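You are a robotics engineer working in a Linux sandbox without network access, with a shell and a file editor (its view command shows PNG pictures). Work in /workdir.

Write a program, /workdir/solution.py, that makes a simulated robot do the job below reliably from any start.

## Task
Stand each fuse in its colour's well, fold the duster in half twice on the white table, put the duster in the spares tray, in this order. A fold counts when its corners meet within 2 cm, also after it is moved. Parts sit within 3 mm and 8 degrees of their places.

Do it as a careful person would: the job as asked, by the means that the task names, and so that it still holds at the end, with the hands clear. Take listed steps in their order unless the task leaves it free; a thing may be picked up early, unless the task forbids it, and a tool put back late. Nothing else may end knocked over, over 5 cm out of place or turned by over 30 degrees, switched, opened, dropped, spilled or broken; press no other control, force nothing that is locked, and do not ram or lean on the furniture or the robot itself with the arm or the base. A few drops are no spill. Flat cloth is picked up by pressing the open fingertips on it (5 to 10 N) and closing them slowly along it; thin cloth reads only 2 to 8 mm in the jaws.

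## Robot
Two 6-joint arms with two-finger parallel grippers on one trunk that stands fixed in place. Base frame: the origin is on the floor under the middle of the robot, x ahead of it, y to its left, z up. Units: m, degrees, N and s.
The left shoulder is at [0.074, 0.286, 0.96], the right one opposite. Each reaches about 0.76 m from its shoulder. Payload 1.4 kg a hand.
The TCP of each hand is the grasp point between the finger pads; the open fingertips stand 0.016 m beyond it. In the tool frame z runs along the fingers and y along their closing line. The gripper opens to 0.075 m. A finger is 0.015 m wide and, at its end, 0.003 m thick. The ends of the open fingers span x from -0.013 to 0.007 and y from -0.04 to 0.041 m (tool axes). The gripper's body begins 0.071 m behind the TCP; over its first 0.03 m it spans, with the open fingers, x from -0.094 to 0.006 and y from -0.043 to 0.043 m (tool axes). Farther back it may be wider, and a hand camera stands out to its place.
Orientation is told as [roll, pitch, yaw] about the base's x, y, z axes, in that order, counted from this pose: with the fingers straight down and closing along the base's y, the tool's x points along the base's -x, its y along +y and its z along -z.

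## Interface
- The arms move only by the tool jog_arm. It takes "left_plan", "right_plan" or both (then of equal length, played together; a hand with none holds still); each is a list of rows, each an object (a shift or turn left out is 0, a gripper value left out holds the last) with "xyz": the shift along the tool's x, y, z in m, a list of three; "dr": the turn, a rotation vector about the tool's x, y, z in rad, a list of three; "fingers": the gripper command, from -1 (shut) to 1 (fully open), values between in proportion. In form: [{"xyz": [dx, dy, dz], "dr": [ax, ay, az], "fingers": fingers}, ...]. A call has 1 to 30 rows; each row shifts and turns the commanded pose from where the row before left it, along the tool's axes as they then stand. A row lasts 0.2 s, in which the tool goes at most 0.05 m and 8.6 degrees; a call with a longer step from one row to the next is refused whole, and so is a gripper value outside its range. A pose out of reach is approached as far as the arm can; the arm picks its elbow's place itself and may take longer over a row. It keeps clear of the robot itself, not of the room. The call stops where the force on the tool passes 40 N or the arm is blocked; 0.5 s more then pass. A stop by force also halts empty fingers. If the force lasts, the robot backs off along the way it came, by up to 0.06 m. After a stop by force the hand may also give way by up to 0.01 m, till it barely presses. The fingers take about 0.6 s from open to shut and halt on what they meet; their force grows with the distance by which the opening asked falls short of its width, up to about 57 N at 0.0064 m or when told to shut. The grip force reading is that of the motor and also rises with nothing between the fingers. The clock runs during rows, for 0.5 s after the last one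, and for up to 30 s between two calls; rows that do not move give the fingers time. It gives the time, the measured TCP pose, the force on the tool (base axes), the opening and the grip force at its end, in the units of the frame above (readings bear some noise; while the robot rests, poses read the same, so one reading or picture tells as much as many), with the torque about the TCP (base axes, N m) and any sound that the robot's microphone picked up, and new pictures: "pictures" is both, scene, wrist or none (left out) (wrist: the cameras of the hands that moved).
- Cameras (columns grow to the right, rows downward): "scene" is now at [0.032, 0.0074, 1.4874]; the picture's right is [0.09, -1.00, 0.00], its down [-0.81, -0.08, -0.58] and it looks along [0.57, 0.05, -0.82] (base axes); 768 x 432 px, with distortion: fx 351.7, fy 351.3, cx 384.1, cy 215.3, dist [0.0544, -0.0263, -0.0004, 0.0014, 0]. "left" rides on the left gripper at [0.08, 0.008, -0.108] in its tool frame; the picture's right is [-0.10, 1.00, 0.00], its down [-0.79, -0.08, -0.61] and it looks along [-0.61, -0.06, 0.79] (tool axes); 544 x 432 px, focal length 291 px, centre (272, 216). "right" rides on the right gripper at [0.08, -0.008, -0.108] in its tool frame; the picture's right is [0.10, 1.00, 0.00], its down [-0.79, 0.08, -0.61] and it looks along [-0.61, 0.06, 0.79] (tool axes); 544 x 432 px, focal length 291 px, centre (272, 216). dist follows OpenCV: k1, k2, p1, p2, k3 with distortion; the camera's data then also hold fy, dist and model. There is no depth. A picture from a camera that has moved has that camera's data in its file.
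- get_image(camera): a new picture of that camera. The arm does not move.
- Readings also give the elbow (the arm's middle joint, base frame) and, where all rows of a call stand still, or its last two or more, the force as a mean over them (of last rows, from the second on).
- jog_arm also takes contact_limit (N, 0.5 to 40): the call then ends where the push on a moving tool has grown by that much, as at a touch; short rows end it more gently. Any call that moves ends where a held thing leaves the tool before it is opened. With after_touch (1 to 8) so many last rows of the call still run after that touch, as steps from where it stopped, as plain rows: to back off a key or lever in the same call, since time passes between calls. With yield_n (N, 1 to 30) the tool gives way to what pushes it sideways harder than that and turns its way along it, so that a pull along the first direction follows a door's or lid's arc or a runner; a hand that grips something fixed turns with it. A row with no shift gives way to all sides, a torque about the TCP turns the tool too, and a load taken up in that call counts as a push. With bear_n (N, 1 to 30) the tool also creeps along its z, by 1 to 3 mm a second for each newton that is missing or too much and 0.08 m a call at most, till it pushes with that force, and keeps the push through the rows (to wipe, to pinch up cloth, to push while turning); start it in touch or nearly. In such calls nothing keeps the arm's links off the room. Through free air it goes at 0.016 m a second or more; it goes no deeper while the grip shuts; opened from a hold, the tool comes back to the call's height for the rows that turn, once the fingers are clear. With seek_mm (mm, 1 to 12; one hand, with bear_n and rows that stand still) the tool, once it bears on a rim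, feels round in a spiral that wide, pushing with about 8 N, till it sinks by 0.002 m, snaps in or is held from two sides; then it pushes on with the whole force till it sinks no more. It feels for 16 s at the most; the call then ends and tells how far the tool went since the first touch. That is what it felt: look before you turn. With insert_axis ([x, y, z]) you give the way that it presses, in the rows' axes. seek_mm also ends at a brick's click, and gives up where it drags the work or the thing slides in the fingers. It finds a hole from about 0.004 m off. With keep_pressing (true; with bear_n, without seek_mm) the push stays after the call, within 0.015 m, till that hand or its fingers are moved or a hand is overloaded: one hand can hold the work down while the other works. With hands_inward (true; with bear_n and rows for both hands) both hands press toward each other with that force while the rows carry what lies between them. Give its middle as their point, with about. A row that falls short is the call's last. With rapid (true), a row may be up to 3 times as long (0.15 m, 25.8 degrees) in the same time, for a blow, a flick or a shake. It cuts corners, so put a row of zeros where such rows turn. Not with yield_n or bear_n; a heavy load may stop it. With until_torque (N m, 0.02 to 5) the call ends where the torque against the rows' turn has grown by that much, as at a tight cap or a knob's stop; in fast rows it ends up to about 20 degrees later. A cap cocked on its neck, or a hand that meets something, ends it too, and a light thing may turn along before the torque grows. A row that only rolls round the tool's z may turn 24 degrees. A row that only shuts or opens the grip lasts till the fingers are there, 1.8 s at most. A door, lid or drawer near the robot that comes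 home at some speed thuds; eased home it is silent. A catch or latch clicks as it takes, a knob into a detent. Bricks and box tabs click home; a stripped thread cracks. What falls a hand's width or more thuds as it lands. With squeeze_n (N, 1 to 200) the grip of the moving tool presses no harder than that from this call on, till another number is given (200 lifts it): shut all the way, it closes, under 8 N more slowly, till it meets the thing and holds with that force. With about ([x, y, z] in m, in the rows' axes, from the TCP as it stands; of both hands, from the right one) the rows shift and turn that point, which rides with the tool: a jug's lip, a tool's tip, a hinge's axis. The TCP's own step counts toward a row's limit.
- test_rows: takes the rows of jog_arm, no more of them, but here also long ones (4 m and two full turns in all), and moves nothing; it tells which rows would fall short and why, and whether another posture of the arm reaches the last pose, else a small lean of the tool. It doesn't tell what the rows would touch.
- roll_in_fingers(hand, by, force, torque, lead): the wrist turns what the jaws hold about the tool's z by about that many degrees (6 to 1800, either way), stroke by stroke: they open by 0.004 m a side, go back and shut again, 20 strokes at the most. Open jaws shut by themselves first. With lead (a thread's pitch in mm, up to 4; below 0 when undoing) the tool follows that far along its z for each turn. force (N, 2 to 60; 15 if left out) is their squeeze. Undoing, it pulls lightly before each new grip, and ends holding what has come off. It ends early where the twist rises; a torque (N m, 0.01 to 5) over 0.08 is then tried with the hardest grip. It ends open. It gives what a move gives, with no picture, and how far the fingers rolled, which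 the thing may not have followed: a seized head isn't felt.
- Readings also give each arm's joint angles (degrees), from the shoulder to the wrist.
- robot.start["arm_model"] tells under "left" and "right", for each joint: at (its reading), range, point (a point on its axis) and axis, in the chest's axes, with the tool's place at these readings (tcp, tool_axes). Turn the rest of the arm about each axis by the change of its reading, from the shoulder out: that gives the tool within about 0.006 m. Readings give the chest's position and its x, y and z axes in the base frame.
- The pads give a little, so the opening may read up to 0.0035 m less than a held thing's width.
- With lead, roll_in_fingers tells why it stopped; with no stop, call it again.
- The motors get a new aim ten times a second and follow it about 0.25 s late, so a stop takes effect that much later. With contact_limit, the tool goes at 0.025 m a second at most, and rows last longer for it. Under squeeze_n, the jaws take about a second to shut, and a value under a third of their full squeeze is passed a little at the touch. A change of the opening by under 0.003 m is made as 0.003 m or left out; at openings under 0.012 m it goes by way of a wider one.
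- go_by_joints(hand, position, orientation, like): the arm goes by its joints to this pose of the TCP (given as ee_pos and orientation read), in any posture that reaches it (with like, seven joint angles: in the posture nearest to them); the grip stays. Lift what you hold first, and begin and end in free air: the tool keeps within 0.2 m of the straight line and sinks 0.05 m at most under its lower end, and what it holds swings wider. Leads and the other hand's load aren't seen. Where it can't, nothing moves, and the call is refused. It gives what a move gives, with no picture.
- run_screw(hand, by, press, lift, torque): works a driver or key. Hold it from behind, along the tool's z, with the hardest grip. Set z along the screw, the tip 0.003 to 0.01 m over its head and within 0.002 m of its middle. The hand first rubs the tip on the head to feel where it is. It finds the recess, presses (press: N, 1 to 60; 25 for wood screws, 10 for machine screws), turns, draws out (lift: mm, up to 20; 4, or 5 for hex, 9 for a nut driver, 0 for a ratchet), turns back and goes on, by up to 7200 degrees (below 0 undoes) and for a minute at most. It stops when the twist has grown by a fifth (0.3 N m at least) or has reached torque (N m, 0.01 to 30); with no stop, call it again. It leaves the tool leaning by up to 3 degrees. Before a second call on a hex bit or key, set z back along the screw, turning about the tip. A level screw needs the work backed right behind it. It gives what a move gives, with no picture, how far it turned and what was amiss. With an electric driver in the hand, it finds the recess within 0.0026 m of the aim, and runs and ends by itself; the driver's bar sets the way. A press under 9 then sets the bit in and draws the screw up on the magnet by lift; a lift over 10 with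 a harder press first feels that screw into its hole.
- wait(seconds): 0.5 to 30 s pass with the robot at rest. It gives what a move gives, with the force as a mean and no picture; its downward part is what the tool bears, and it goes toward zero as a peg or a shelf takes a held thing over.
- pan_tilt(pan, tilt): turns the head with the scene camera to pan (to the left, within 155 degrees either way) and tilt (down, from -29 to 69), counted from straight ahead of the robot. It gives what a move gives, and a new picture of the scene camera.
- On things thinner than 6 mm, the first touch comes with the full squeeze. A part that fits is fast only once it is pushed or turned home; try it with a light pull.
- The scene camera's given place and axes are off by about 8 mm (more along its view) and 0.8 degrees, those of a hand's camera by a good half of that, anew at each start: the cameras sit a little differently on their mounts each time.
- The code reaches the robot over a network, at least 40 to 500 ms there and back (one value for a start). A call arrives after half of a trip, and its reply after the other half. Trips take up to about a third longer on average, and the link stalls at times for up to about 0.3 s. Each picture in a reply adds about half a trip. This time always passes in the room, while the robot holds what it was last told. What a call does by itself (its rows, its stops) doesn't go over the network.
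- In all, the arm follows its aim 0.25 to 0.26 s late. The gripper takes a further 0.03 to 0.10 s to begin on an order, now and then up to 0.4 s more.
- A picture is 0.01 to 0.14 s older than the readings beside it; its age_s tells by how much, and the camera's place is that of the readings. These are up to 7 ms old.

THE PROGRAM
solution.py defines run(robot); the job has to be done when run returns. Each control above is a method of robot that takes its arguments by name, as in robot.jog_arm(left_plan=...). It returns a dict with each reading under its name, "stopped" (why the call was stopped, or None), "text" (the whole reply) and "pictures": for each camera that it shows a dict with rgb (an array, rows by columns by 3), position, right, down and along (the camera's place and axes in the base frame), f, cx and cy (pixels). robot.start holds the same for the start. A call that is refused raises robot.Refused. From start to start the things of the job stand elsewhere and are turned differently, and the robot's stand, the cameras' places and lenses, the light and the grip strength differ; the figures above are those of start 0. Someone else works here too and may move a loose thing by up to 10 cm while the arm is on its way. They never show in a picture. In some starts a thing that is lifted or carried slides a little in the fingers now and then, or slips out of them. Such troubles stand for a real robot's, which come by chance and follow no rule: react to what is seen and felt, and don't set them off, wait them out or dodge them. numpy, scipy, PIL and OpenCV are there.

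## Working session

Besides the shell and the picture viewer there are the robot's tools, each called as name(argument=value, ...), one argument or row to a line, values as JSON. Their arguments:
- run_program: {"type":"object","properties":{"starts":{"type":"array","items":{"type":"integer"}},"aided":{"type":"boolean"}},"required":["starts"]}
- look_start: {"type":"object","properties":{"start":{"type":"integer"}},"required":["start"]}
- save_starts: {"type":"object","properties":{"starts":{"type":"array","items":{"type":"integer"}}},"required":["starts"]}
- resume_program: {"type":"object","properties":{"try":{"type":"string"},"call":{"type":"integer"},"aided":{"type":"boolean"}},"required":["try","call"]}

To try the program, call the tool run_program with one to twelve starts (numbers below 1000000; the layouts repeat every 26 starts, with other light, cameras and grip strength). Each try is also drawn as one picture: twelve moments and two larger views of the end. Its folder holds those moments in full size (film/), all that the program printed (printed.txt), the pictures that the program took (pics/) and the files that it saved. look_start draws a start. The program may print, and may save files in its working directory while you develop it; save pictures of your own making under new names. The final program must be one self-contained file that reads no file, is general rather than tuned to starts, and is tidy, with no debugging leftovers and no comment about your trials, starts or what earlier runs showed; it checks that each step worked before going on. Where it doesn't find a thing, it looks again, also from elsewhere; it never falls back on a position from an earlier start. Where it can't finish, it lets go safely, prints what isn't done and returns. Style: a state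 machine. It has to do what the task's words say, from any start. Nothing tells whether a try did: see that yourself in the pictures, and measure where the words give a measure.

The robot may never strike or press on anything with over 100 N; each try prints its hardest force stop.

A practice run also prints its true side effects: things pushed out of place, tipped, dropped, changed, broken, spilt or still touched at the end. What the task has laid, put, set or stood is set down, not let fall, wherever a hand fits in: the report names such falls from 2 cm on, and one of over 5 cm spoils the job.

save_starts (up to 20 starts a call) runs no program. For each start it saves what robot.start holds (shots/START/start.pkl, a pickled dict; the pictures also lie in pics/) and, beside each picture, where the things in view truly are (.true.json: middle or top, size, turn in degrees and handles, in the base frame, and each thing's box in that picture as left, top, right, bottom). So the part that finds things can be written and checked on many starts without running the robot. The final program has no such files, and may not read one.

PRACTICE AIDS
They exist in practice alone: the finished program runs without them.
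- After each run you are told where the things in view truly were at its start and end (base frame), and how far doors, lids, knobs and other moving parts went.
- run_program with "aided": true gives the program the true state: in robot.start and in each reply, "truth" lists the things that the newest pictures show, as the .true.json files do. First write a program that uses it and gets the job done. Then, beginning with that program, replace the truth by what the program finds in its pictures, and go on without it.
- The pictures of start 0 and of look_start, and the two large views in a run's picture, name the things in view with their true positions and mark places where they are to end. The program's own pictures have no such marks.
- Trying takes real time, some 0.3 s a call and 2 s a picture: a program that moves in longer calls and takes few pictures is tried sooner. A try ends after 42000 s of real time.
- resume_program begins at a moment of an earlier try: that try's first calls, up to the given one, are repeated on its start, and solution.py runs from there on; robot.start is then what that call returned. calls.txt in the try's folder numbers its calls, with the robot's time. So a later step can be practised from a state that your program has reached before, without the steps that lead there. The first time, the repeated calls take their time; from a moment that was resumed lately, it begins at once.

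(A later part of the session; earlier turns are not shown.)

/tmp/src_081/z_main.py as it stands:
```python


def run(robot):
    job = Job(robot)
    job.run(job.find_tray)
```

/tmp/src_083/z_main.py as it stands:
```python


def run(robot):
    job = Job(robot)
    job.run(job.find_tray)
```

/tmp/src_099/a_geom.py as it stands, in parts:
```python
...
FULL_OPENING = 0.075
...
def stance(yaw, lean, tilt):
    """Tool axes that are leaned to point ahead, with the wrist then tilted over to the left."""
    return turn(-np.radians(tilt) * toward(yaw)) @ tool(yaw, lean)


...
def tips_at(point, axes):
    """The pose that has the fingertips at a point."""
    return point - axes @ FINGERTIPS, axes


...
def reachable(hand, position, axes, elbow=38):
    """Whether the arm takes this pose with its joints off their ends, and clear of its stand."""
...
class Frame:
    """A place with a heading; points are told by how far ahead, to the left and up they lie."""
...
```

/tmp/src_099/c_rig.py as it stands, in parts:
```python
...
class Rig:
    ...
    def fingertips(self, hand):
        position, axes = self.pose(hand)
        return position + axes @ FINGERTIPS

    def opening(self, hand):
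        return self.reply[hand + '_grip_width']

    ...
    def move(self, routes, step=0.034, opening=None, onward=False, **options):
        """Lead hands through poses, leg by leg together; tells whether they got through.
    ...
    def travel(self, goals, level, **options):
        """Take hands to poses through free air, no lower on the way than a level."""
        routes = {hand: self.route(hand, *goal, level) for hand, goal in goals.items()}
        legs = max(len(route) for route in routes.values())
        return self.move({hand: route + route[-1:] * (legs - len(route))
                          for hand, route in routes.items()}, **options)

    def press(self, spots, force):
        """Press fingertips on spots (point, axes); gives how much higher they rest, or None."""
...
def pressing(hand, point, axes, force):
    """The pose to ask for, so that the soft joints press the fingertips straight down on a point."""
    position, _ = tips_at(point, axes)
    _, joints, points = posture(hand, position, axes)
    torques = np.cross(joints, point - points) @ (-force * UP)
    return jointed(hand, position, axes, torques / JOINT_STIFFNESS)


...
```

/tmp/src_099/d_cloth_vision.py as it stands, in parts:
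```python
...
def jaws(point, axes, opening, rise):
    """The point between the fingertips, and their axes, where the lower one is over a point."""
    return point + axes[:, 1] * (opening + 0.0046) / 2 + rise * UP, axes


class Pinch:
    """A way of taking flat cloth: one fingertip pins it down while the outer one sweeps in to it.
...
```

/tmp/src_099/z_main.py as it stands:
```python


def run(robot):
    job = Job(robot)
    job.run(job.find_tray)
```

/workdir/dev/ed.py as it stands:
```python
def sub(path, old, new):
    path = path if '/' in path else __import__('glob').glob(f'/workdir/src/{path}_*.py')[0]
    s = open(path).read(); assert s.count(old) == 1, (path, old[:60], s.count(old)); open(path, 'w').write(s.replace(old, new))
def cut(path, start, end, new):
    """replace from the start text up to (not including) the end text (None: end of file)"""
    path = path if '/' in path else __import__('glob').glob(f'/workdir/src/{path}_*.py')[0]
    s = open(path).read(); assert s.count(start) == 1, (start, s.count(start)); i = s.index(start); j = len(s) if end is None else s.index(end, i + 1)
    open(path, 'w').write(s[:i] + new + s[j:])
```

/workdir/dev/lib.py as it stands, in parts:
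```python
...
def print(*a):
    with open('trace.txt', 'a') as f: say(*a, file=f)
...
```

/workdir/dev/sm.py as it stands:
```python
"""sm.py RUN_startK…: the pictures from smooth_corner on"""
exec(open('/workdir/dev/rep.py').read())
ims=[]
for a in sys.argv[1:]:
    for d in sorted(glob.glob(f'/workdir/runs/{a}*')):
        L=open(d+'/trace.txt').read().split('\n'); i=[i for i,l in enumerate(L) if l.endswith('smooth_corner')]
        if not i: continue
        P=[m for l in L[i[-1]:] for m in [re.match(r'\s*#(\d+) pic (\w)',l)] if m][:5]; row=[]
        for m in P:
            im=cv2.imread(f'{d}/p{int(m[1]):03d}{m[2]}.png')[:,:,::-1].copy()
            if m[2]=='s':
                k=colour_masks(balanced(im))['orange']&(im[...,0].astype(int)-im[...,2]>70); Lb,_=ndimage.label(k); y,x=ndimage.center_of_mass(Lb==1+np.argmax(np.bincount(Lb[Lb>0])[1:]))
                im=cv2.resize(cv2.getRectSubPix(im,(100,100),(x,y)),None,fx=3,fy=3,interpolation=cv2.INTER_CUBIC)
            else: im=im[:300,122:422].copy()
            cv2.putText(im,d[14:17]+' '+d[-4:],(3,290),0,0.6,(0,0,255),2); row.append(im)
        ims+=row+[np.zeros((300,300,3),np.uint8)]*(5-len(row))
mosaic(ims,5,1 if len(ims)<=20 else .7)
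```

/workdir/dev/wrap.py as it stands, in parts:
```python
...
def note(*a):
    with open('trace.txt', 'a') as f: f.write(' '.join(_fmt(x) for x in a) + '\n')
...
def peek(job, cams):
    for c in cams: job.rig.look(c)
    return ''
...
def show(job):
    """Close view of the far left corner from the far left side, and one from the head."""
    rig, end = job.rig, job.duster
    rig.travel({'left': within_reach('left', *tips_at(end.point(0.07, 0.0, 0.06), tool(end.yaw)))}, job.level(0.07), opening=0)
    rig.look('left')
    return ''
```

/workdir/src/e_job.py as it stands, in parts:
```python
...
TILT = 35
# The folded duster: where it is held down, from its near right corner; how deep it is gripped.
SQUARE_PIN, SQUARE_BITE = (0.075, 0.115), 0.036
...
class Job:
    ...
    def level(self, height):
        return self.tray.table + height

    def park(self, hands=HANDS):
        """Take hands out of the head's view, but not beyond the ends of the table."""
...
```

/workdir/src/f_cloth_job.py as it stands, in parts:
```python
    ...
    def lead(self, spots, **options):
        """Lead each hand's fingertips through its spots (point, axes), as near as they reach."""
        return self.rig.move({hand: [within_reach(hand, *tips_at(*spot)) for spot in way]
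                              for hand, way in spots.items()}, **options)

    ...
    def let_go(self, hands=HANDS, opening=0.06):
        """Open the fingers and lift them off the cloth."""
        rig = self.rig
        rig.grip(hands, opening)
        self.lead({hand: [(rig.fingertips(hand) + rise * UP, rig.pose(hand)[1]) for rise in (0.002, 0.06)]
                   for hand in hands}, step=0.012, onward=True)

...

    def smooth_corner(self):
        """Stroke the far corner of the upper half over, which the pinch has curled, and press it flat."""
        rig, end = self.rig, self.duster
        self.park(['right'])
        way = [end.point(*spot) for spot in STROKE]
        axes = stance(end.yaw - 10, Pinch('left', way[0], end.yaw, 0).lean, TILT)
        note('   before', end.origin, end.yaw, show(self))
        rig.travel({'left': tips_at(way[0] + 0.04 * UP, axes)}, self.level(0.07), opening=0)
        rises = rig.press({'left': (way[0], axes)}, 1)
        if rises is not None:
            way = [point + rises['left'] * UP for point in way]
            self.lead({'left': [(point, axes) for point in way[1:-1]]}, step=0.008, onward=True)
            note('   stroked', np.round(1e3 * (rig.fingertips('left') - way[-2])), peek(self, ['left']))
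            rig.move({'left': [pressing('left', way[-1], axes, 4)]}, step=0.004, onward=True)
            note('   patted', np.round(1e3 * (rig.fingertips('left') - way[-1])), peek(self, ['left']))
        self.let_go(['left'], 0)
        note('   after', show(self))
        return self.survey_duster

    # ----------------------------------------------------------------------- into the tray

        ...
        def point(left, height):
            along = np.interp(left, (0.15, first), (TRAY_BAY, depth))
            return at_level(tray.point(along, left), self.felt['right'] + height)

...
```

```bash
cd /workdir; for d in runs/10[456]*; do echo $d; sed -n '/smooth_corner/,$p' $d/trace.txt | grep "TRUTH\|strok\|patt" | cut -c1-170; done; python dev/sm.py 104 105 106
```

```text
runs/104_start1263
TRUTH [[411 104 4] [409 94 4] [407 96 11] [407 98 1]] top 25 | 0-3 [5 5 3] 1-2 [1 -2 -7] 2-3 [-1 -2 10] spread 11
TRUTH [[404 106 4] [404 95 4] [402 97 11] [402 99 1]] top 23 | 0-3 [4 6 3] 1-2 [1 -2 -7] 2-3 [-1 -2 10] spread 12
   stroked [-1 -3 -4] 
TRUTH [[404 107 4] [405 96 4] [402 98 11] [402 99 1]] top 23 | 0-3 [4 7 3] 1-2 [2 -3 -7] 2-3 [0 -1 10] spread 12
   patted [0 -3 -0] 
TRUTH [[404 107 4] [405 97 4] [402 98 11] [402 100 1]] top 22 | 0-3 [4 6 3] 1-2 [3 -2 -7] 2-3 [-1 -2 10] spread 12
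runs/105_start1260
TRUTH [[416 109 2] [421 103 5] [415 104 6] [420 107 1]] top 34 | 0-3 [-3 3 1] 1-2 [6 -3 -1] 2-3 [-6 -2 5] spread 8
TRUTH [[410 109 2] [415 104 5] [408 104 6] [413 108 1]] top 21 | 0-3 [-3 2 1] 1-2 [7 -2 -1] 2-3 [-6 -3 5] spread 8
   stroked [-3 -2 -4] 
TRUTH [[410 110 2] [415 105 5] [408 104 6] [414 108 1]] top 21 | 0-3 [-3 3 1] 1-2 [7 -1 -1] 2-3 [-7 -2 5] spread 9
   patted [-2 -3 -1] 
TRUTH [[410 110 2] [415 105 5] [409 105 6] [414 108 1]] top 21 | 0-3 [-3 3 1] 1-2 [6 -2 -1] 2-3 [-6 -2 5] spread 8
runs/106_start1259
TRUTH [[385 115 2] [394 110 4] [396 96 7] [389 111 1]] top 26 | 0-3 [-3 5 1] 1-2 [2 14 -3] 2-3 [3 -16 6] spread 23
TRUTH [[380 113 2] [389 110 4] [389 95 6] [385 109 1]] top 19 | 0-3 [-4 5 1] 1-2 [4 14 -2] 2-3 [0 -15 5] spread 21
   stroked [1 -2 -5] 
   patted [1 -3 -0] 
TRUTH [[381 114 2] [390 111 4] [389 96 6] [385 110 1]] top 20 | 0-3 [-3 5 1] 1-2 [5 14 -2] 2-3 [0 -15 5] spread 20
```

View /tmp/a.png

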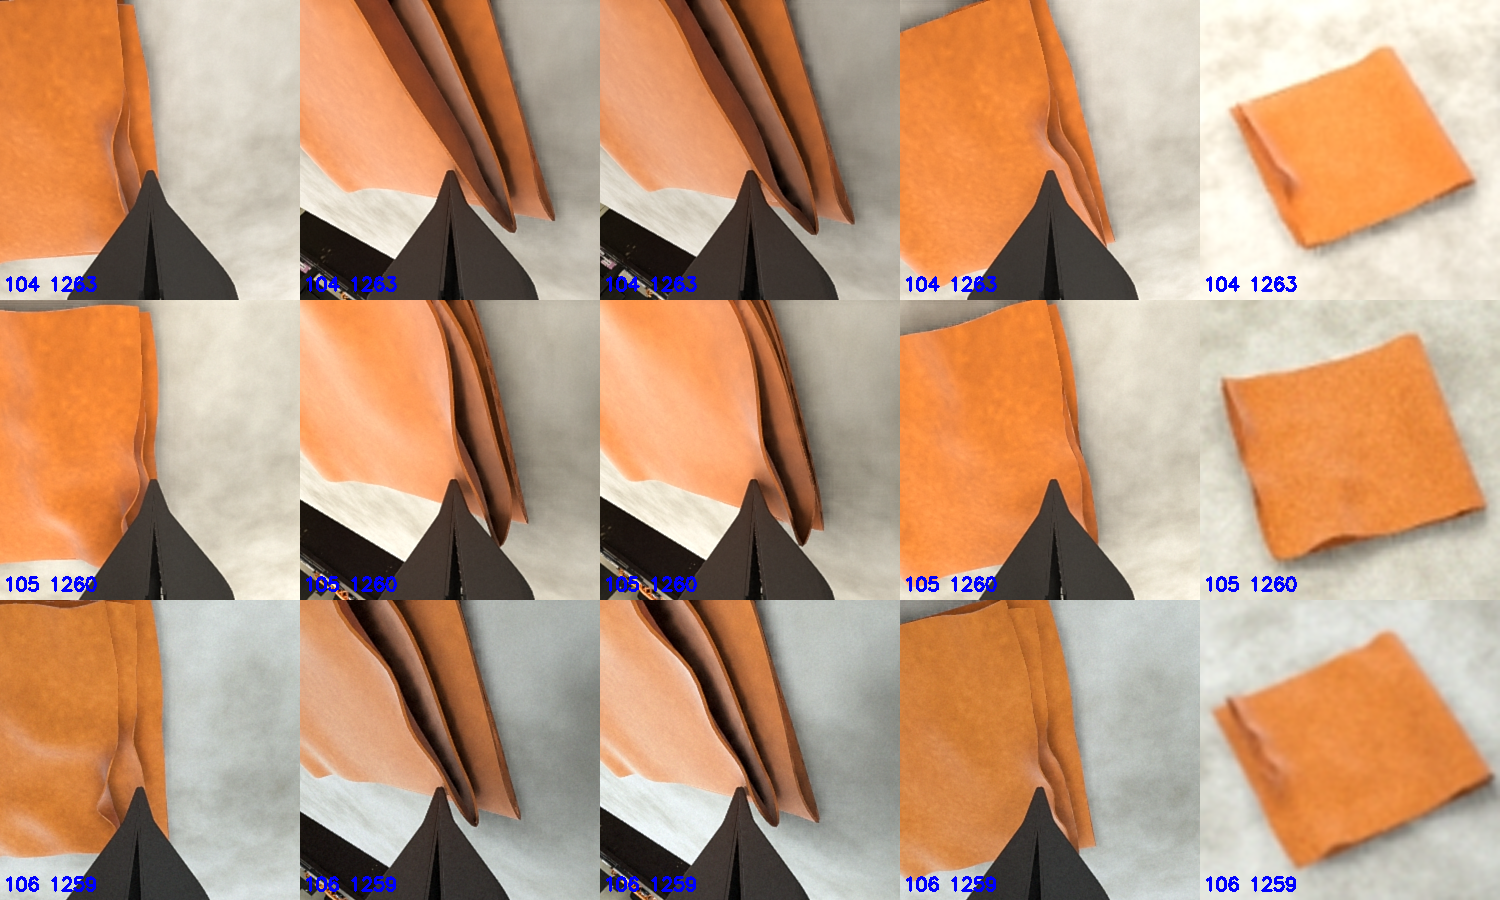

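```bash
cd /workdir && cat > /tmp/e.py <<'EOF'
from ed import *
cut('f', """        rises = rig.press({'left': (way[0], axes)}, 1)
""", """        self.let_go(['left'], 0)
        note('   after'""", """        self.lead({'left': [(point, axes) for point in way[:-1]]}, step=0.008)
        note('   stroked', np.round(1e3 * (rig.fingertips('left') - way[-2])), peek(self, ['left']))
        rig.press({'left': (way[-1], axes)}, 4)
        note('   patted', np.round(1e3 * (rig.fingertips('left') - way[-1])), peek(self, ['left']))
""")
EOF
PYTHONPATH=dev python /tmp/e.py; sed -i 's/^STROKE = .*/STROKE = ((0.168, -0.07, 0.009), (0.168, -0.016, 0.009), (0.168, -0.016, 0.03), (0.168, -0.004, 0.03), (0.168, -0.004, 0.003))/' src/e_job.py && python dev/build.py resume=099_start1263:fold_over,099_start1260:fold_over,083_start1259:fold_over stop=place_square
```

```text
resume runs/099_start1263 call 247 fold_over
resume runs/099_start1260 call 198 fold_over
resume runs/083_start1259 call 214 fold_over
2080 lines
```

resume_program(
  try="099_start1263",
  call=247,
  aided=true,
)

```text
start 1263: the program ran to its end; ended at 477 s after 36 calls; force stops 0; side effects: none; picture: runs/107_start1263/film.png
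truly, at the start (base frame, m): green spare fuse middle [0.32, -0.288, 0.769], turned -56.0 degrees; red spare fuse middle [0.3, -0.082, 0.769], turned -102.0 degrees; blue spare fuse middle [0.361, -0.422, 0.769], turned -104.0 degrees; yellow spare fuse middle [0.318, -0.231, 0.769], turned -62.0 degrees; white spare fuse middle [0.347, -0.367, 0.769], turned -88.0 degrees; duster middle [0.415, 0.23, 0.762], its own corners [[0.344, 0.307, 0.741], [0.344, 0.177, 0.768], [0.411, 0.127, 0.741], [0.504, 0.363, 0.741]], 29% lying open; white table top [0.503, 0.034, 0.74], turned -75.0 degrees; spares tray top [0.578, -0.256, 0.744], turned -75.0 degrees; spares tray middle [0.548, -0.264, 0.755], turned -75.0 degrees
truly, at the end (base frame, m): green spare fuse middle [0.398, -0.199, 0.773], turned -56.0 degrees; red spare fuse middle [0.411, -0.249, 0.773], turned -102.0 degrees; blue spare fuse middle [0.425, -0.298, 0.773], turned -104.0 degrees; yellow spare fuse middle [0.438, -0.347, 0.773], turned -62.0 degrees; white spare fuse middle [0.452, -0.397, 0.773], turned -88.0 degrees; duster middle [0.514, 0.056, 0.744], its own corners [[0.4, 0.103, 0.744], [0.402, 0.088, 0.744], [0.399, 0.093, 0.746], [0.399, 0.097, 0.741]], 27% lying open; white table top [0.503, 0.034, 0.74], turned -75.0 degrees; spares tray top [0.578, -0.256, 0.744], turned -75.0 degrees; spares tray middle [0.548, -0.264, 0.755], turned -75.0 degrees
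Not done: put the duster in the tray
```

resume_program(
  try="099_start1260",
  call=198,
  aided=true,
)

```text
start 1260: the program ran to its end; ended at 390 s after 34 calls; force stops 0; side effects: none; picture: runs/108_start1260/film.png
truly, at the start (base frame, m): green spare fuse middle [0.278, -0.248, 0.769], turned -93.0 degrees; red spare fuse middle [0.289, -0.133, 0.769], turned -97.0 degrees; blue spare fuse middle [0.327, -0.425, 0.769], turned -71.0 degrees; yellow spare fuse middle [0.294, -0.201, 0.769], turned -89.0 degrees; white spare fuse middle [0.289, -0.311, 0.769], turned -88.0 degrees; duster middle [0.431, 0.251, 0.762], its own corners [[0.367, 0.334, 0.741], [0.355, 0.205, 0.768], [0.417, 0.148, 0.741], [0.533, 0.374, 0.741]], 29% lying open; white table top [0.499, 0.047, 0.74], turned -80.0 degrees; spares tray top [0.545, -0.249, 0.744], turned -80.0 degrees; spares tray middle [0.514, -0.254, 0.755], turned -80.0 degrees
truly, at the end (base frame, m): green spare fuse middle [0.372, -0.175, 0.773], turned -133.0 degrees; red spare fuse middle [0.38, -0.226, 0.773], turned -127.0 degrees; blue spare fuse middle [0.388, -0.275, 0.773], turned -71.0 degrees; yellow spare fuse middle [0.398, -0.326, 0.773], turned -108.0 degrees; white spare fuse middle [0.406, -0.377, 0.773], turned -118.0 degrees; duster middle [0.52, 0.063, 0.744], its own corners [[0.405, 0.107, 0.742], [0.409, 0.109, 0.744], [0.404, 0.104, 0.751], [0.409, 0.105, 0.741]], 27% lying open; white table top [0.499, 0.047, 0.74], turned -80.0 degrees; spares tray top [0.545, -0.249, 0.744], turned -80.0 degrees; spares tray middle [0.514, -0.254, 0.755], turned -80.0 degrees
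Not done: put the duster in the tray
```

resume_program(
  try="083_start1259",
  call=214,
  aided=true,
)

```text
start 1259: the program ran to its end; ended at 453 s after 35 calls; force stops 0; side effects: none; picture: runs/109_start1259/film.png
truly, at the start (base frame, m): green spare fuse middle [0.34, -0.308, 0.769], turned -90.0 degrees; red spare fuse middle [0.375, -0.114, 0.769], turned -90.0 degrees; blue spare fuse middle [0.396, -0.472, 0.769], turned -76.0 degrees; yellow spare fuse middle [0.33, -0.229, 0.769], turned -88.0 degrees; white spare fuse middle [0.348, -0.383, 0.769], turned -77.0 degrees; duster middle [0.446, 0.207, 0.762], its own corners [[0.376, 0.285, 0.741], [0.373, 0.155, 0.768], [0.44, 0.104, 0.741], [0.538, 0.338, 0.741]], 29% lying open; white table top [0.529, 0.009, 0.74], turned -76.0 degrees; spares tray top [0.597, -0.283, 0.744], turned -76.0 degrees; spares tray middle [0.567, -0.291, 0.755], turned -76.0 degrees
truly, at the end (base frame, m): green spare fuse middle [0.419, -0.222, 0.773], turned -90.0 degrees; red spare fuse middle [0.431, -0.271, 0.773], turned -89.0 degrees; blue spare fuse middle [0.443, -0.322, 0.773], turned -77.0 degrees; yellow spare fuse middle [0.456, -0.37, 0.773], turned -88.0 degrees; white spare fuse middle [0.468, -0.42, 0.773], turned -77.0 degrees; duster middle [0.506, 0.079, 0.744], its own corners [[0.381, 0.106, 0.742], [0.39, 0.104, 0.744], [0.393, 0.089, 0.747], [0.386, 0.103, 0.741]], 27% lying open; white table top [0.529, 0.009, 0.74], turned -76.0 degrees; spares tray top [0.597, -0.283, 0.744], turned -76.0 degrees; spares tray middle [0.567, -0.291, 0.755], turned -76.0 degrees
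Not done: put the duster in the tray
```

```bash
cd /workdir; for d in runs/10[789]*; do echo $d; sed -n '/smooth_corner/,$p' $d/trace.txt | grep "TRUTH\|strok\|patt" | cut -c1-170; done; python dev/sm.py 107 108 109
```

```text
runs/107_start1263
TRUTH [[398 101 4] [400 85 4] [397 90 6] [397 95 1]] top 26 | 0-3 [3 6 3] 1-2 [2 -6 -2] 2-3 [-1 -5 5] spread 16
   stroked [-1 -1 -5] 
TRUTH [[400 103 4] [402 88 4] [399 93 6] [399 96 1]] top 26 | 0-3 [3 7 3] 1-2 [2 -6 -2] 2-3 [-1 -3 5] spread 15
   patted [-1 1 1] 
TRUTH [[400 103 4] [402 88 4] [399 93 6] [399 97 1]] top 25 | 0-3 [3 6 3] 1-2 [2 -6 -2] 2-3 [-1 -4 5] spread 15
runs/108_start1260
TRUTH [[402 103 2] [406 106 4] [401 100 11] [406 102 1]] top 29 | 0-3 [-4 2 1] 1-2 [6 5 -7] 2-3 [-5 -1 10] spread 11
   stroked [-5 0 -5] 
TRUTH [[405 106 2] [409 109 4] [404 103 11] [408 104 1]] top 23 | 0-3 [-2 3 1] 1-2 [6 5 -7] 2-3 [-4 0 10] spread 11
   patted [2 1 1] 
TRUTH [[405 107 2] [409 109 4] [404 104 11] [409 105 1]] top 22 | 0-3 [-3 3 1] 1-2 [6 4 -7] 2-3 [-5 0 10] spread 11
runs/109_start1259
TRUTH [[380 103 2] [388 102 4] [392 87 7] [385 100 1]] top 26 | 0-3 [-4 4 1] 1-2 [0 16 -3] 2-3 [3 -14 6] spread 21
   stroked [-5 1 -8] 
TRUTH [[381 106 2] [390 104 4] [393 89 7] [386 103 1]] top 21 | 0-3 [-4 4 1] 1-2 [1 15 -3] 2-3 [3 -15 6] spread 21
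   patted [-1 3 -0] 
```

View /tmp/a.png

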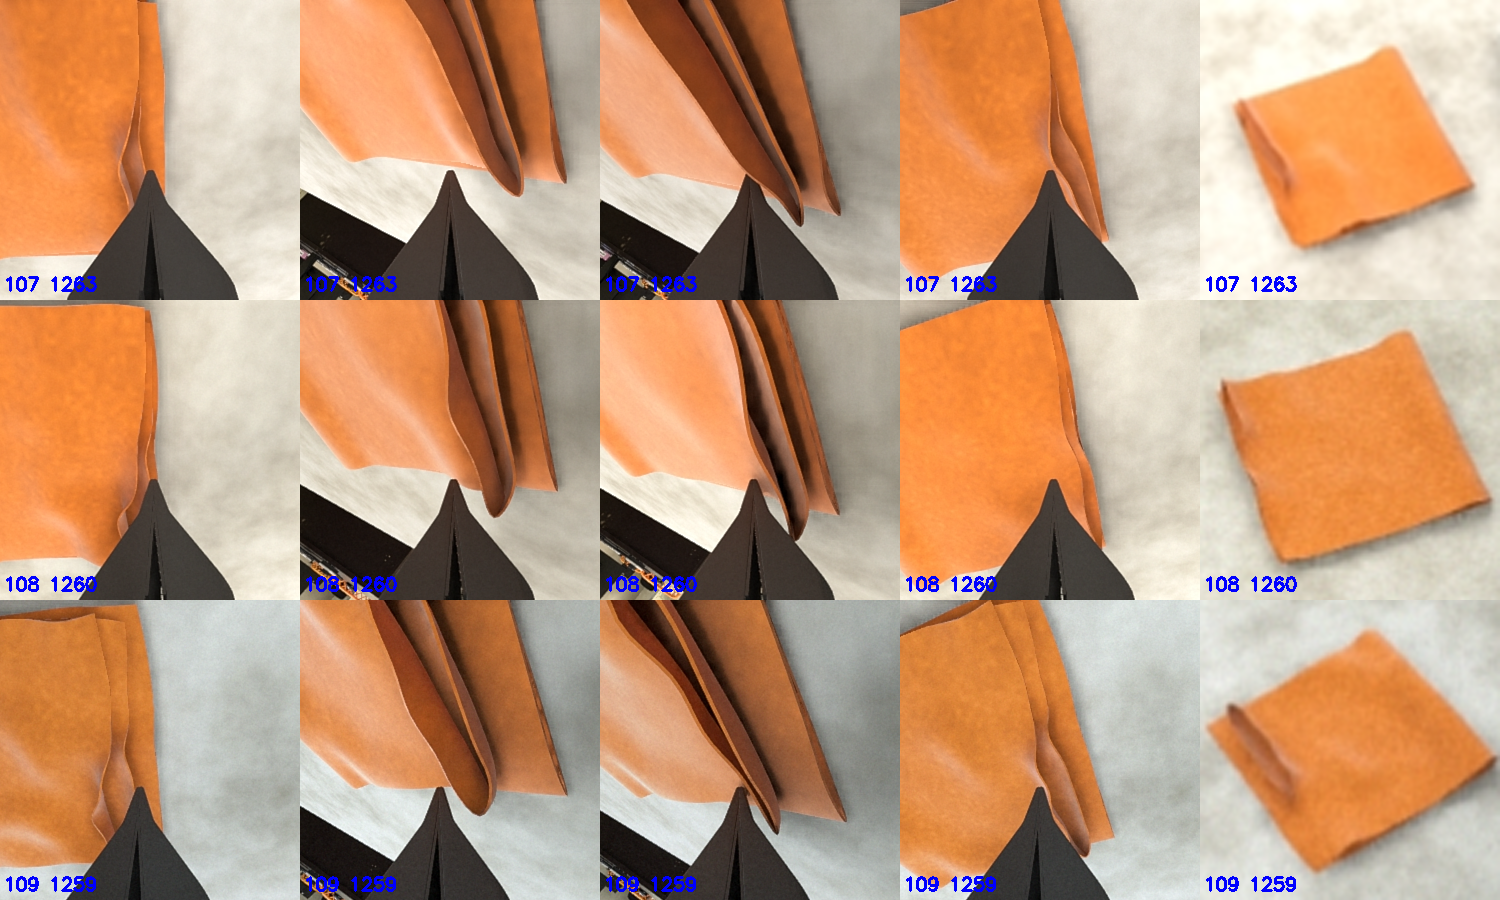

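```bash
cd /workdir && cat > /tmp/e.py <<'EOF'
from ed import *
cut('f', """    def smooth_corner(self):""", """    # ----------------------------------------------------------------------- into the tray""", '''    def smooth_corner(self):
        """Smooth the corner that the left hand has curled: one finger pins it, the other opens over it."""
        rig, end = self.rig, self.duster
        self.park(['right'])
        pinch = Pinch('left', end.point(*SMOOTHING_PIN), end.yaw, 1, 4)
        axes, widths = stance(end.yaw, pinch.lean, -3), np.linspace(0.015, FULL_OPENING, 9)
        note('   before', end.origin, end.yaw, show(self))
        rig.travel({'left': tips_at(*jaws(pinch.pin, axes, widths[0], 0.04))}, self.level(0.07), opening=widths[0])
        rises = rig.press({'left': jaws(pinch.pin, axes, widths[0], 0)}, 5)
        note('   stroked', peek(self, ['left']))
        if rises is not None:
            rig.move({'left': [pressing('left', *jaws(pinch.pin, axes, width, rises['left']), 5)
                               for width in widths]}, opening=widths, onward=True)
        note('   patted', rig.opening('left'), peek(self, ['left']))
        self.let_go(['left'], FULL_OPENING)
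        note('   after', show(self))
        return self.survey_duster

''')
cut('e', "STROKE = ", "# The folded duster: where", "SMOOTHING_PIN = (0.162, -0.066)\n")
EOF
PYTHONPATH=dev python /tmp/e.py; python dev/build.py resume=099_start1263:fold_over,099_start1260:fold_over,083_start1259:fold_over stop=place_square
```

```text
resume runs/099_start1263 call 247 fold_over
resume runs/099_start1260 call 198 fold_over
resume runs/083_start1259 call 214 fold_over
2081 lines
```

resume_program(
  try="099_start1263",
  call=247,
  aided=true,
)

```text
start 1263: the program ran to its end; ended at 473 s after 33 calls; force stops 0; side effects: none; picture: runs/110_start1263/film.png
truly, at the start (base frame, m): green spare fuse middle [0.32, -0.288, 0.769], turned -56.0 degrees; red spare fuse middle [0.3, -0.082, 0.769], turned -102.0 degrees; blue spare fuse middle [0.361, -0.422, 0.769], turned -104.0 degrees; yellow spare fuse middle [0.318, -0.231, 0.769], turned -62.0 degrees; white spare fuse middle [0.347, -0.367, 0.769], turned -88.0 degrees; duster middle [0.415, 0.23, 0.762], its own corners [[0.344, 0.307, 0.741], [0.344, 0.177, 0.768], [0.411, 0.127, 0.741], [0.504, 0.363, 0.741]], 29% lying open; white table top [0.503, 0.034, 0.74], turned -75.0 degrees; spares tray top [0.578, -0.256, 0.744], turned -75.0 degrees; spares tray middle [0.548, -0.264, 0.755], turned -75.0 degrees
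truly, at the end (base frame, m): green spare fuse middle [0.398, -0.199, 0.773], turned -56.0 degrees; red spare fuse middle [0.411, -0.249, 0.773], turned -102.0 degrees; blue spare fuse middle [0.425, -0.298, 0.773], turned -104.0 degrees; yellow spare fuse middle [0.438, -0.347, 0.773], turned -62.0 degrees; white spare fuse middle [0.452, -0.397, 0.773], turned -88.0 degrees; duster middle [0.513, 0.036, 0.744], its own corners [[0.411, 0.102, 0.744], [0.41, 0.095, 0.745], [0.407, 0.095, 0.753], [0.408, 0.096, 0.741]], 27% lying open; white table top [0.503, 0.034, 0.74], turned -75.0 degrees; spares tray top [0.578, -0.256, 0.744], turned -75.0 degrees; spares tray middle [0.548, -0.264, 0.755], turned -75.0 degrees
Not done: put the duster in the tray
```

resume_program(
  try="099_start1260",
  call=198,
  aided=true,
)

```text
start 1260: the program ran to its end; ended at 383 s after 33 calls; force stops 0; side effects: none; picture: runs/111_start1260/film.png
truly, at the start (base frame, m): green spare fuse middle [0.278, -0.248, 0.769], turned -93.0 degrees; red spare fuse middle [0.289, -0.133, 0.769], turned -97.0 degrees; blue spare fuse middle [0.327, -0.425, 0.769], turned -71.0 degrees; yellow spare fuse middle [0.294, -0.201, 0.769], turned -89.0 degrees; white spare fuse middle [0.289, -0.311, 0.769], turned -88.0 degrees; duster middle [0.431, 0.251, 0.762], its own corners [[0.367, 0.334, 0.741], [0.355, 0.205, 0.768], [0.417, 0.148, 0.741], [0.533, 0.374, 0.741]], 29% lying open; white table top [0.499, 0.047, 0.74], turned -80.0 degrees; spares tray top [0.545, -0.249, 0.744], turned -80.0 degrees; spares tray middle [0.514, -0.254, 0.755], turned -80.0 degrees
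truly, at the end (base frame, m): green spare fuse middle [0.372, -0.175, 0.773], turned -133.0 degrees; red spare fuse middle [0.38, -0.226, 0.773], turned -127.0 degrees; blue spare fuse middle [0.388, -0.275, 0.773], turned -71.0 degrees; yellow spare fuse middle [0.398, -0.326, 0.773], turned -108.0 degrees; white spare fuse middle [0.406, -0.377, 0.773], turned -118.0 degrees; duster middle [0.518, 0.043, 0.744], its own corners [[0.415, 0.112, 0.742], [0.42, 0.114, 0.744], [0.414, 0.108, 0.75], [0.418, 0.11, 0.741]], 27% lying open; white table top [0.499, 0.047, 0.74], turned -80.0 degrees; spares tray top [0.545, -0.249, 0.744], turned -80.0 degrees; spares tray middle [0.514, -0.254, 0.755], turned -80.0 degrees
Not done: put the duster in the tray
```

resume_program(
  try="083_start1259",
  call=214,
  aided=true,
)

```text
start 1259: the program ran to its end; ended at 445 s after 33 calls; force stops 0; side effects: none; picture: runs/112_start1259/film.png
truly, at the start (base frame, m): green spare fuse middle [0.34, -0.308, 0.769], turned -90.0 degrees; red spare fuse middle [0.375, -0.114, 0.769], turned -90.0 degrees; blue spare fuse middle [0.396, -0.472, 0.769], turned -76.0 degrees; yellow spare fuse middle [0.33, -0.229, 0.769], turned -88.0 degrees; white spare fuse middle [0.348, -0.383, 0.769], turned -77.0 degrees; duster middle [0.446, 0.207, 0.762], its own corners [[0.376, 0.285, 0.741], [0.373, 0.155, 0.768], [0.44, 0.104, 0.741], [0.538, 0.338, 0.741]], 29% lying open; white table top [0.529, 0.009, 0.74], turned -76.0 degrees; spares tray top [0.597, -0.283, 0.744], turned -76.0 degrees; spares tray middle [0.567, -0.291, 0.755], turned -76.0 degrees
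truly, at the end (base frame, m): green spare fuse middle [0.419, -0.222, 0.773], turned -90.0 degrees; red spare fuse middle [0.431, -0.271, 0.773], turned -89.0 degrees; blue spare fuse middle [0.443, -0.322, 0.773], turned -77.0 degrees; yellow spare fuse middle [0.456, -0.37, 0.773], turned -88.0 degrees; white spare fuse middle [0.468, -0.42, 0.773], turned -77.0 degrees; duster middle [0.505, 0.051, 0.745], its own corners [[0.39, 0.11, 0.742], [0.396, 0.103, 0.744], [0.399, 0.088, 0.749], [0.394, 0.105, 0.741]], 27% lying open; white table top [0.529, 0.009, 0.74], turned -76.0 degrees; spares tray top [0.597, -0.283, 0.744], turned -76.0 degrees; spares tray middle [0.567, -0.291, 0.755], turned -76.0 degrees
Not done: put the duster in the tray
```

```bash
cd /workdir; for d in runs/11[012]*; do echo $d; sed -n '/smooth_corner/,$p' $d/trace.txt | grep "TRUTH\|patt\|!" | cut -c1-170; done; python dev/sm.py 110 111 112
```

```text
runs/110_start1263
  #270 ! left hand out of reach, approached as far as the arm can: row 6 (row 6: the arm can't take that pose from this posture; short by 0.007 m and 4.0 degrees)
  #271 ! left hand out of reach, approached as far as the arm can: row 1 (row 1: the arm can't take that pose from this posture; short by 0.016 m and 3.0 degrees)
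  #272 ! left hand out of reach, approached as far as the arm can: row 1 (row 1: the arm can't take that pose from this posture; short by 0.005 m and 1.0 degrees)
   patted 0.015 
runs/111_start1260
  #221 ! left hand out of reach, approached as far as the arm can: row 6 (row 6: the arm can't take that pose from this posture; short by 0.01 m and 4.0 degrees)
  #222 ! left hand out of reach, approached as far as the arm can: row 1 (row 1: the arm can't take that pose from this posture; short by 0.018 m and 3.0 degrees)
  #223 ! left hand out of reach, approached as far as the arm can: row 1 (row 1: the arm can't take that pose from this posture; short by 0.006 m and 1.0 degrees)
   patted 0.015 
runs/112_start1259
  #237 ! left hand out of reach, approached as far as the arm can: row 6 (row 6: the arm can't take that pose from this posture; short by 0.005 m and 4.0 degrees)
  #238 ! left hand out of reach, approached as far as the arm can: row 1 (row 1: the arm can't take that pose from this posture; short by 0.015 m and 3.0 degrees)
  #239 ! left hand out of reach, approached as far as the arm can: row 1 (row 1: the arm can't take that pose from this posture; short by 0.006 m and 1.0 degrees)
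   patted 0.015 
```

View /tmp/a.png

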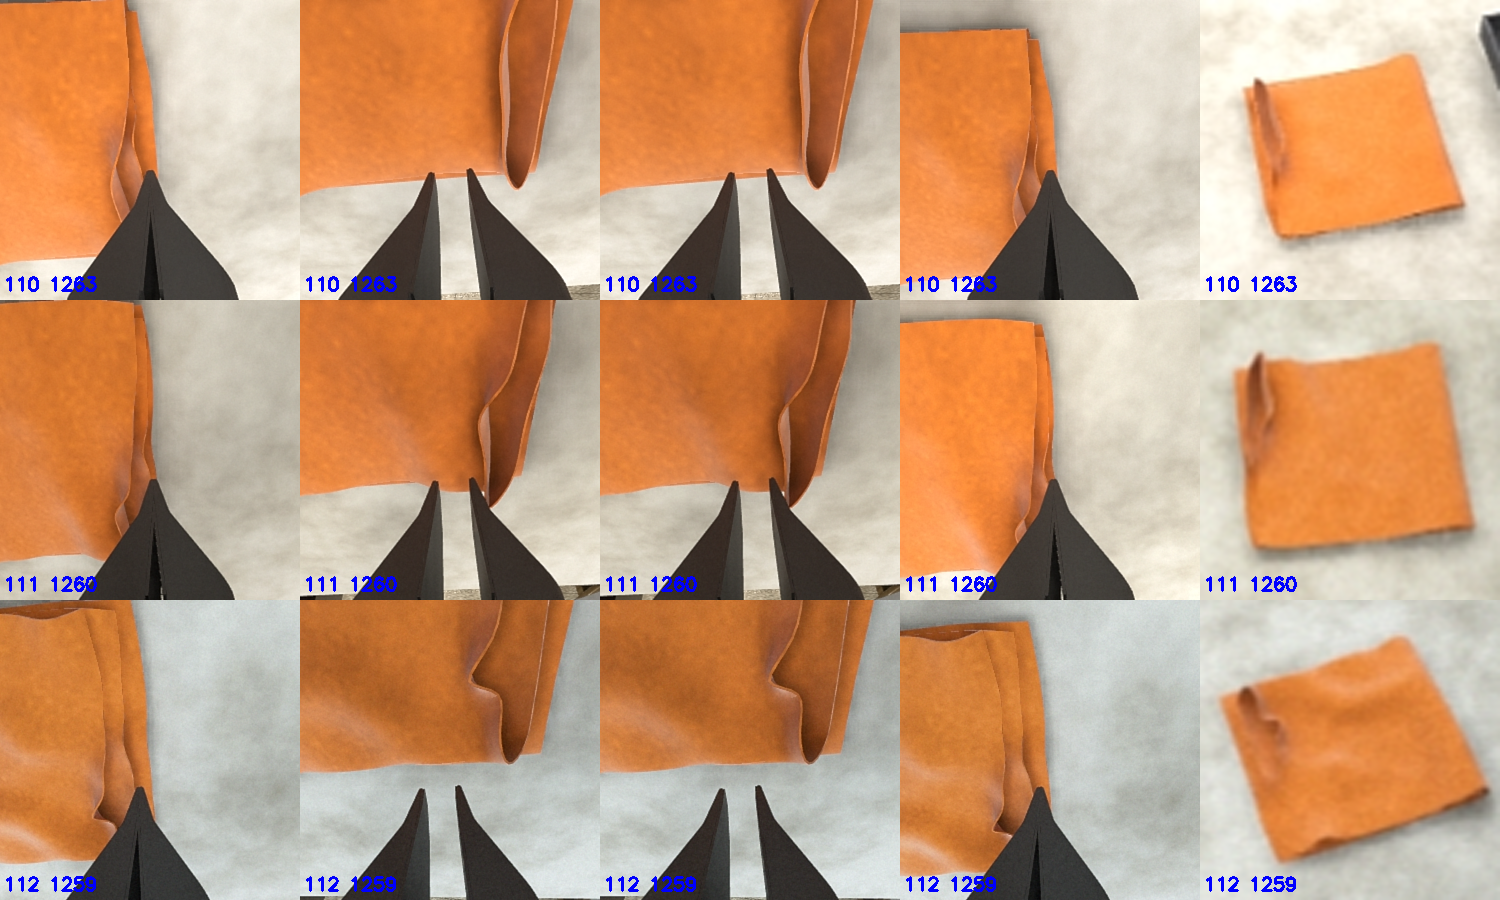

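```bash
cd /workdir && sed -i "s/end.point(\*SMOOTHING_PIN), end.yaw, 1, 4)/end.point(*SMOOTHING_PIN), end.yaw, 0, 4)/; s/stance(end.yaw, pinch.lean, -3)/stance(end.yaw, pinch.lean + 8, -3)/" src/f_cloth_job.py; python dev/build.py resume=099_start1263:fold_over,099_start1260:fold_over,083_start1259:fold_over stop=place_square; cat > /tmp/v.py <<'EOF'
exec(open('/workdir/dev/rep.py').read())
for o,yaw in (([0.393,0.104,0.732],16),([0.43,0.09,0.74],10),([0.45,0.09,0.74],20)):
    end=Frame(o,yaw); p=Pinch('left', end.point(*SMOOTHING_PIN), end.yaw, 0, 4); axes=stance(end.yaw,p.lean+8,-3)
    print(p.lean,[reachable('left',*tips_at(*jaws(p.pin,axes,0.015,r)),elbow=25) for r in (0,0.016,0.04)])
EOF
python /tmp/v.py
```

```text
resume runs/099_start1263 call 247 fold_over
resume runs/099_start1260 call 198 fold_over
resume runs/083_start1259 call 214 fold_over
2081 lines
18 [True, True, True]
30 [True, True, True]
34 [True, True, True]
```

resume_program(
  try="099_start1263",
  call=247,
  aided=true,
)

```text
start 1263: the program ran to its end; ended at 476 s after 36 calls; force stops 0; side effects: none; picture: runs/113_start1263/film.png
truly, at the start (base frame, m): green spare fuse middle [0.32, -0.288, 0.769], turned -56.0 degrees; red spare fuse middle [0.3, -0.082, 0.769], turned -102.0 degrees; blue spare fuse middle [0.361, -0.422, 0.769], turned -104.0 degrees; yellow spare fuse middle [0.318, -0.231, 0.769], turned -62.0 degrees; white spare fuse middle [0.347, -0.367, 0.769], turned -88.0 degrees; duster middle [0.415, 0.23, 0.762], its own corners [[0.344, 0.307, 0.741], [0.344, 0.177, 0.768], [0.411, 0.127, 0.741], [0.504, 0.363, 0.741]], 29% lying open; white table top [0.503, 0.034, 0.74], turned -75.0 degrees; spares tray top [0.578,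 -0.256, 0.744], turned -75.0 degrees; spares tray middle [0.548, -0.264, 0.755], turned -75.0 degrees
truly, at the end (base frame, m): green spare fuse middle [0.398, -0.199, 0.773], turned -56.0 degrees; red spare fuse middle [0.411, -0.249, 0.773], turned -102.0 degrees; blue spare fuse middle [0.425, -0.298, 0.773], turned -104.0 degrees; yellow spare fuse middle [0.438, -0.347, 0.773], turned -62.0 degrees; white spare fuse middle [0.452, -0.397, 0.773], turned -88.0 degrees; duster middle [0.515, 0.049, 0.743], its own corners [[0.409, 0.112, 0.744], [0.412, 0.106, 0.746], [0.409, 0.107, 0.749], [0.407, 0.107, 0.741]], 27% lying open; white table top [0.503, 0.034, 0.74], turned -75.0 degrees; spares tray top [0.578, -0.256, 0.744], turned -75.0 degrees; spares tray middle [0.548, -0.264, 0.755], turned -75.0 degrees
Not done: put the duster in the tray
```

resume_program(
  try="099_start1260",
  call=198,
  aided=true,
)

```text
start 1260: the program ran to its end; ended at 390 s after 35 calls; force stops 0; side effects: none; picture: runs/114_start1260/film.png
truly, at the start (base frame, m): green spare fuse middle [0.278, -0.248, 0.769], turned -93.0 degrees; red spare fuse middle [0.289, -0.133, 0.769], turned -97.0 degrees; blue spare fuse middle [0.327, -0.425, 0.769], turned -71.0 degrees; yellow spare fuse middle [0.294, -0.201, 0.769], turned -89.0 degrees; white spare fuse middle [0.289, -0.311, 0.769], turned -88.0 degrees; duster middle [0.431, 0.251, 0.762], its own corners [[0.367, 0.334, 0.741], [0.355, 0.205, 0.768], [0.417, 0.148, 0.741], [0.533, 0.374, 0.741]], 29% lying open; white table top [0.499, 0.047, 0.74], turned -80.0 degrees; spares tray top [0.545, -0.249, 0.744], turned -80.0 degrees; spares tray middle [0.514, -0.254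, 0.755], turned -80.0 degrees
truly, at the end (base frame, m): green spare fuse middle [0.372, -0.175, 0.773], turned -133.0 degrees; red spare fuse middle [0.38, -0.226, 0.773], turned -127.0 degrees; blue spare fuse middle [0.388, -0.275, 0.773], turned -71.0 degrees; yellow spare fuse middle [0.398, -0.326, 0.773], turned -108.0 degrees; white spare fuse middle [0.406, -0.377, 0.773], turned -118.0 degrees; duster middle [0.525, 0.065, 0.744], its own corners [[0.42, 0.129, 0.744], [0.425, 0.133, 0.744], [0.419, 0.128, 0.751], [0.423, 0.127, 0.741]], 27% lying open; white table top [0.499, 0.047, 0.74], turned -80.0 degrees; spares tray top [0.545, -0.249, 0.744], turned -80.0 degrees; spares tray middle [0.514, -0.254, 0.755], turned -80.0 degrees
Not done: put the duster in the tray
```

resume_program(
  try="083_start1259",
  call=214,
  aided=true,
)

```text
start 1259: the program ran to its end; ended at 450 s after 35 calls; force stops 0; side effects: none; picture: runs/115_start1259/film.png
truly, at the start (base frame, m): green spare fuse middle [0.34, -0.308, 0.769], turned -90.0 degrees; red spare fuse middle [0.375, -0.114, 0.769], turned -90.0 degrees; blue spare fuse middle [0.396, -0.472, 0.769], turned -76.0 degrees; yellow spare fuse middle [0.33, -0.229, 0.769], turned -88.0 degrees; white spare fuse middle [0.348, -0.383, 0.769], turned -77.0 degrees; duster middle [0.446, 0.207, 0.762], its own corners [[0.376, 0.285, 0.741], [0.373, 0.155, 0.768], [0.44, 0.104, 0.741], [0.538, 0.338, 0.741]], 29% lying open; white table top [0.529, 0.009, 0.74], turned -76.0 degrees; spares tray top [0.597, -0.283, 0.744], turned -76.0 degrees; spares tray middle [0.567, -0.291, 0.755], turned -76.0 degrees
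truly, at the end (base frame, m): green spare fuse middle [0.419, -0.222, 0.773], turned -90.0 degrees; red spare fuse middle [0.431, -0.271, 0.773], turned -89.0 degrees; blue spare fuse middle [0.443, -0.322, 0.773], turned -77.0 degrees; yellow spare fuse middle [0.456, -0.37, 0.773], turned -88.0 degrees; white spare fuse middle [0.468, -0.42, 0.773], turned -77.0 degrees; duster middle [0.505, 0.073, 0.744], its own corners [[0.388, 0.128, 0.742], [0.396, 0.123, 0.744], [0.398, 0.107, 0.748], [0.393, 0.123, 0.741]], 27% lying open; white table top [0.529, 0.009, 0.74], turned -76.0 degrees; spares tray top [0.597, -0.283, 0.744], turned -76.0 degrees; spares tray middle [0.567, -0.291, 0.755], turned -76.0 degrees
Not done: put the duster in the tray
```

```bash
cd /workdir; for d in runs/11[345]*; do echo $d; sed -n '/smooth_corner/,$p' $d/trace.txt | grep "TRUTH\|patt\|!" | cut -c1-170; done; python dev/sm.py 113 114 115
```

```text
runs/113_start1263
TRUTH [[406 100 3] [409 93 5] [406 95 10] [404 95 1]] top 26 | 0-3 [3 4 2] 1-2 [2 -3 -5] 2-3 [2 -1 9] spread 9
TRUTH [[409 112 4] [412 105 6] [409 107 10] [407 107 1]] top 18 | 0-3 [3 4 3] 1-2 [2 -3 -4] 2-3 [2 -1 9] spread 9
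   patted 0.0746 
TRUTH [[409 112 4] [412 106 6] [409 107 9] [407 107 1]] top 19 | 0-3 [3 4 3] 1-2 [3 -2 -3] 2-3 [2 -1 8] spread 8
runs/114_start1260
TRUTH [[418 113 3] [424 116 4] [418 111 10] [421 110 1]] top 27 | 0-3 [-2 4 2] 1-2 [7 3 -6] 2-3 [-3 2 9] spread 10
TRUTH [[419 128 4] [425 132 4] [419 126 11] [422 125 1]] top 23 | 0-3 [-2 4 3] 1-2 [7 4 -7] 2-3 [-3 2 10] spread 11
   patted 0.0747 
TRUTH [[419 128 4] [425 132 4] [419 126 11] [422 126 1]] top 23 | 0-3 [-2 3 3] 1-2 [7 4 -7] 2-3 [-3 1 10] spread 11
TRUTH [[420 129 4] [425 133 4] [419 128 11] [423 127 1]] top 24 | 0-3 [-2 3 3] 1-2 [7 3 -7] 2-3 [-4 2 10] spread 11
runs/115_start1259
TRUTH [[386 118 2] [395 112 4] [397 96 8] [391 113 1]] top 22 | 0-3 [-4 6 1] 1-2 [2 16 -4] 2-3 [1 -18 7] spread 25
TRUTH [[388 128 2] [396 123 4] [398 107 8] [393 123 1]] top 19 | 0-3 [-4 6 1] 1-2 [2 16 -4] 2-3 [1 -17 7] spread 24
   patted 0.0745 
```

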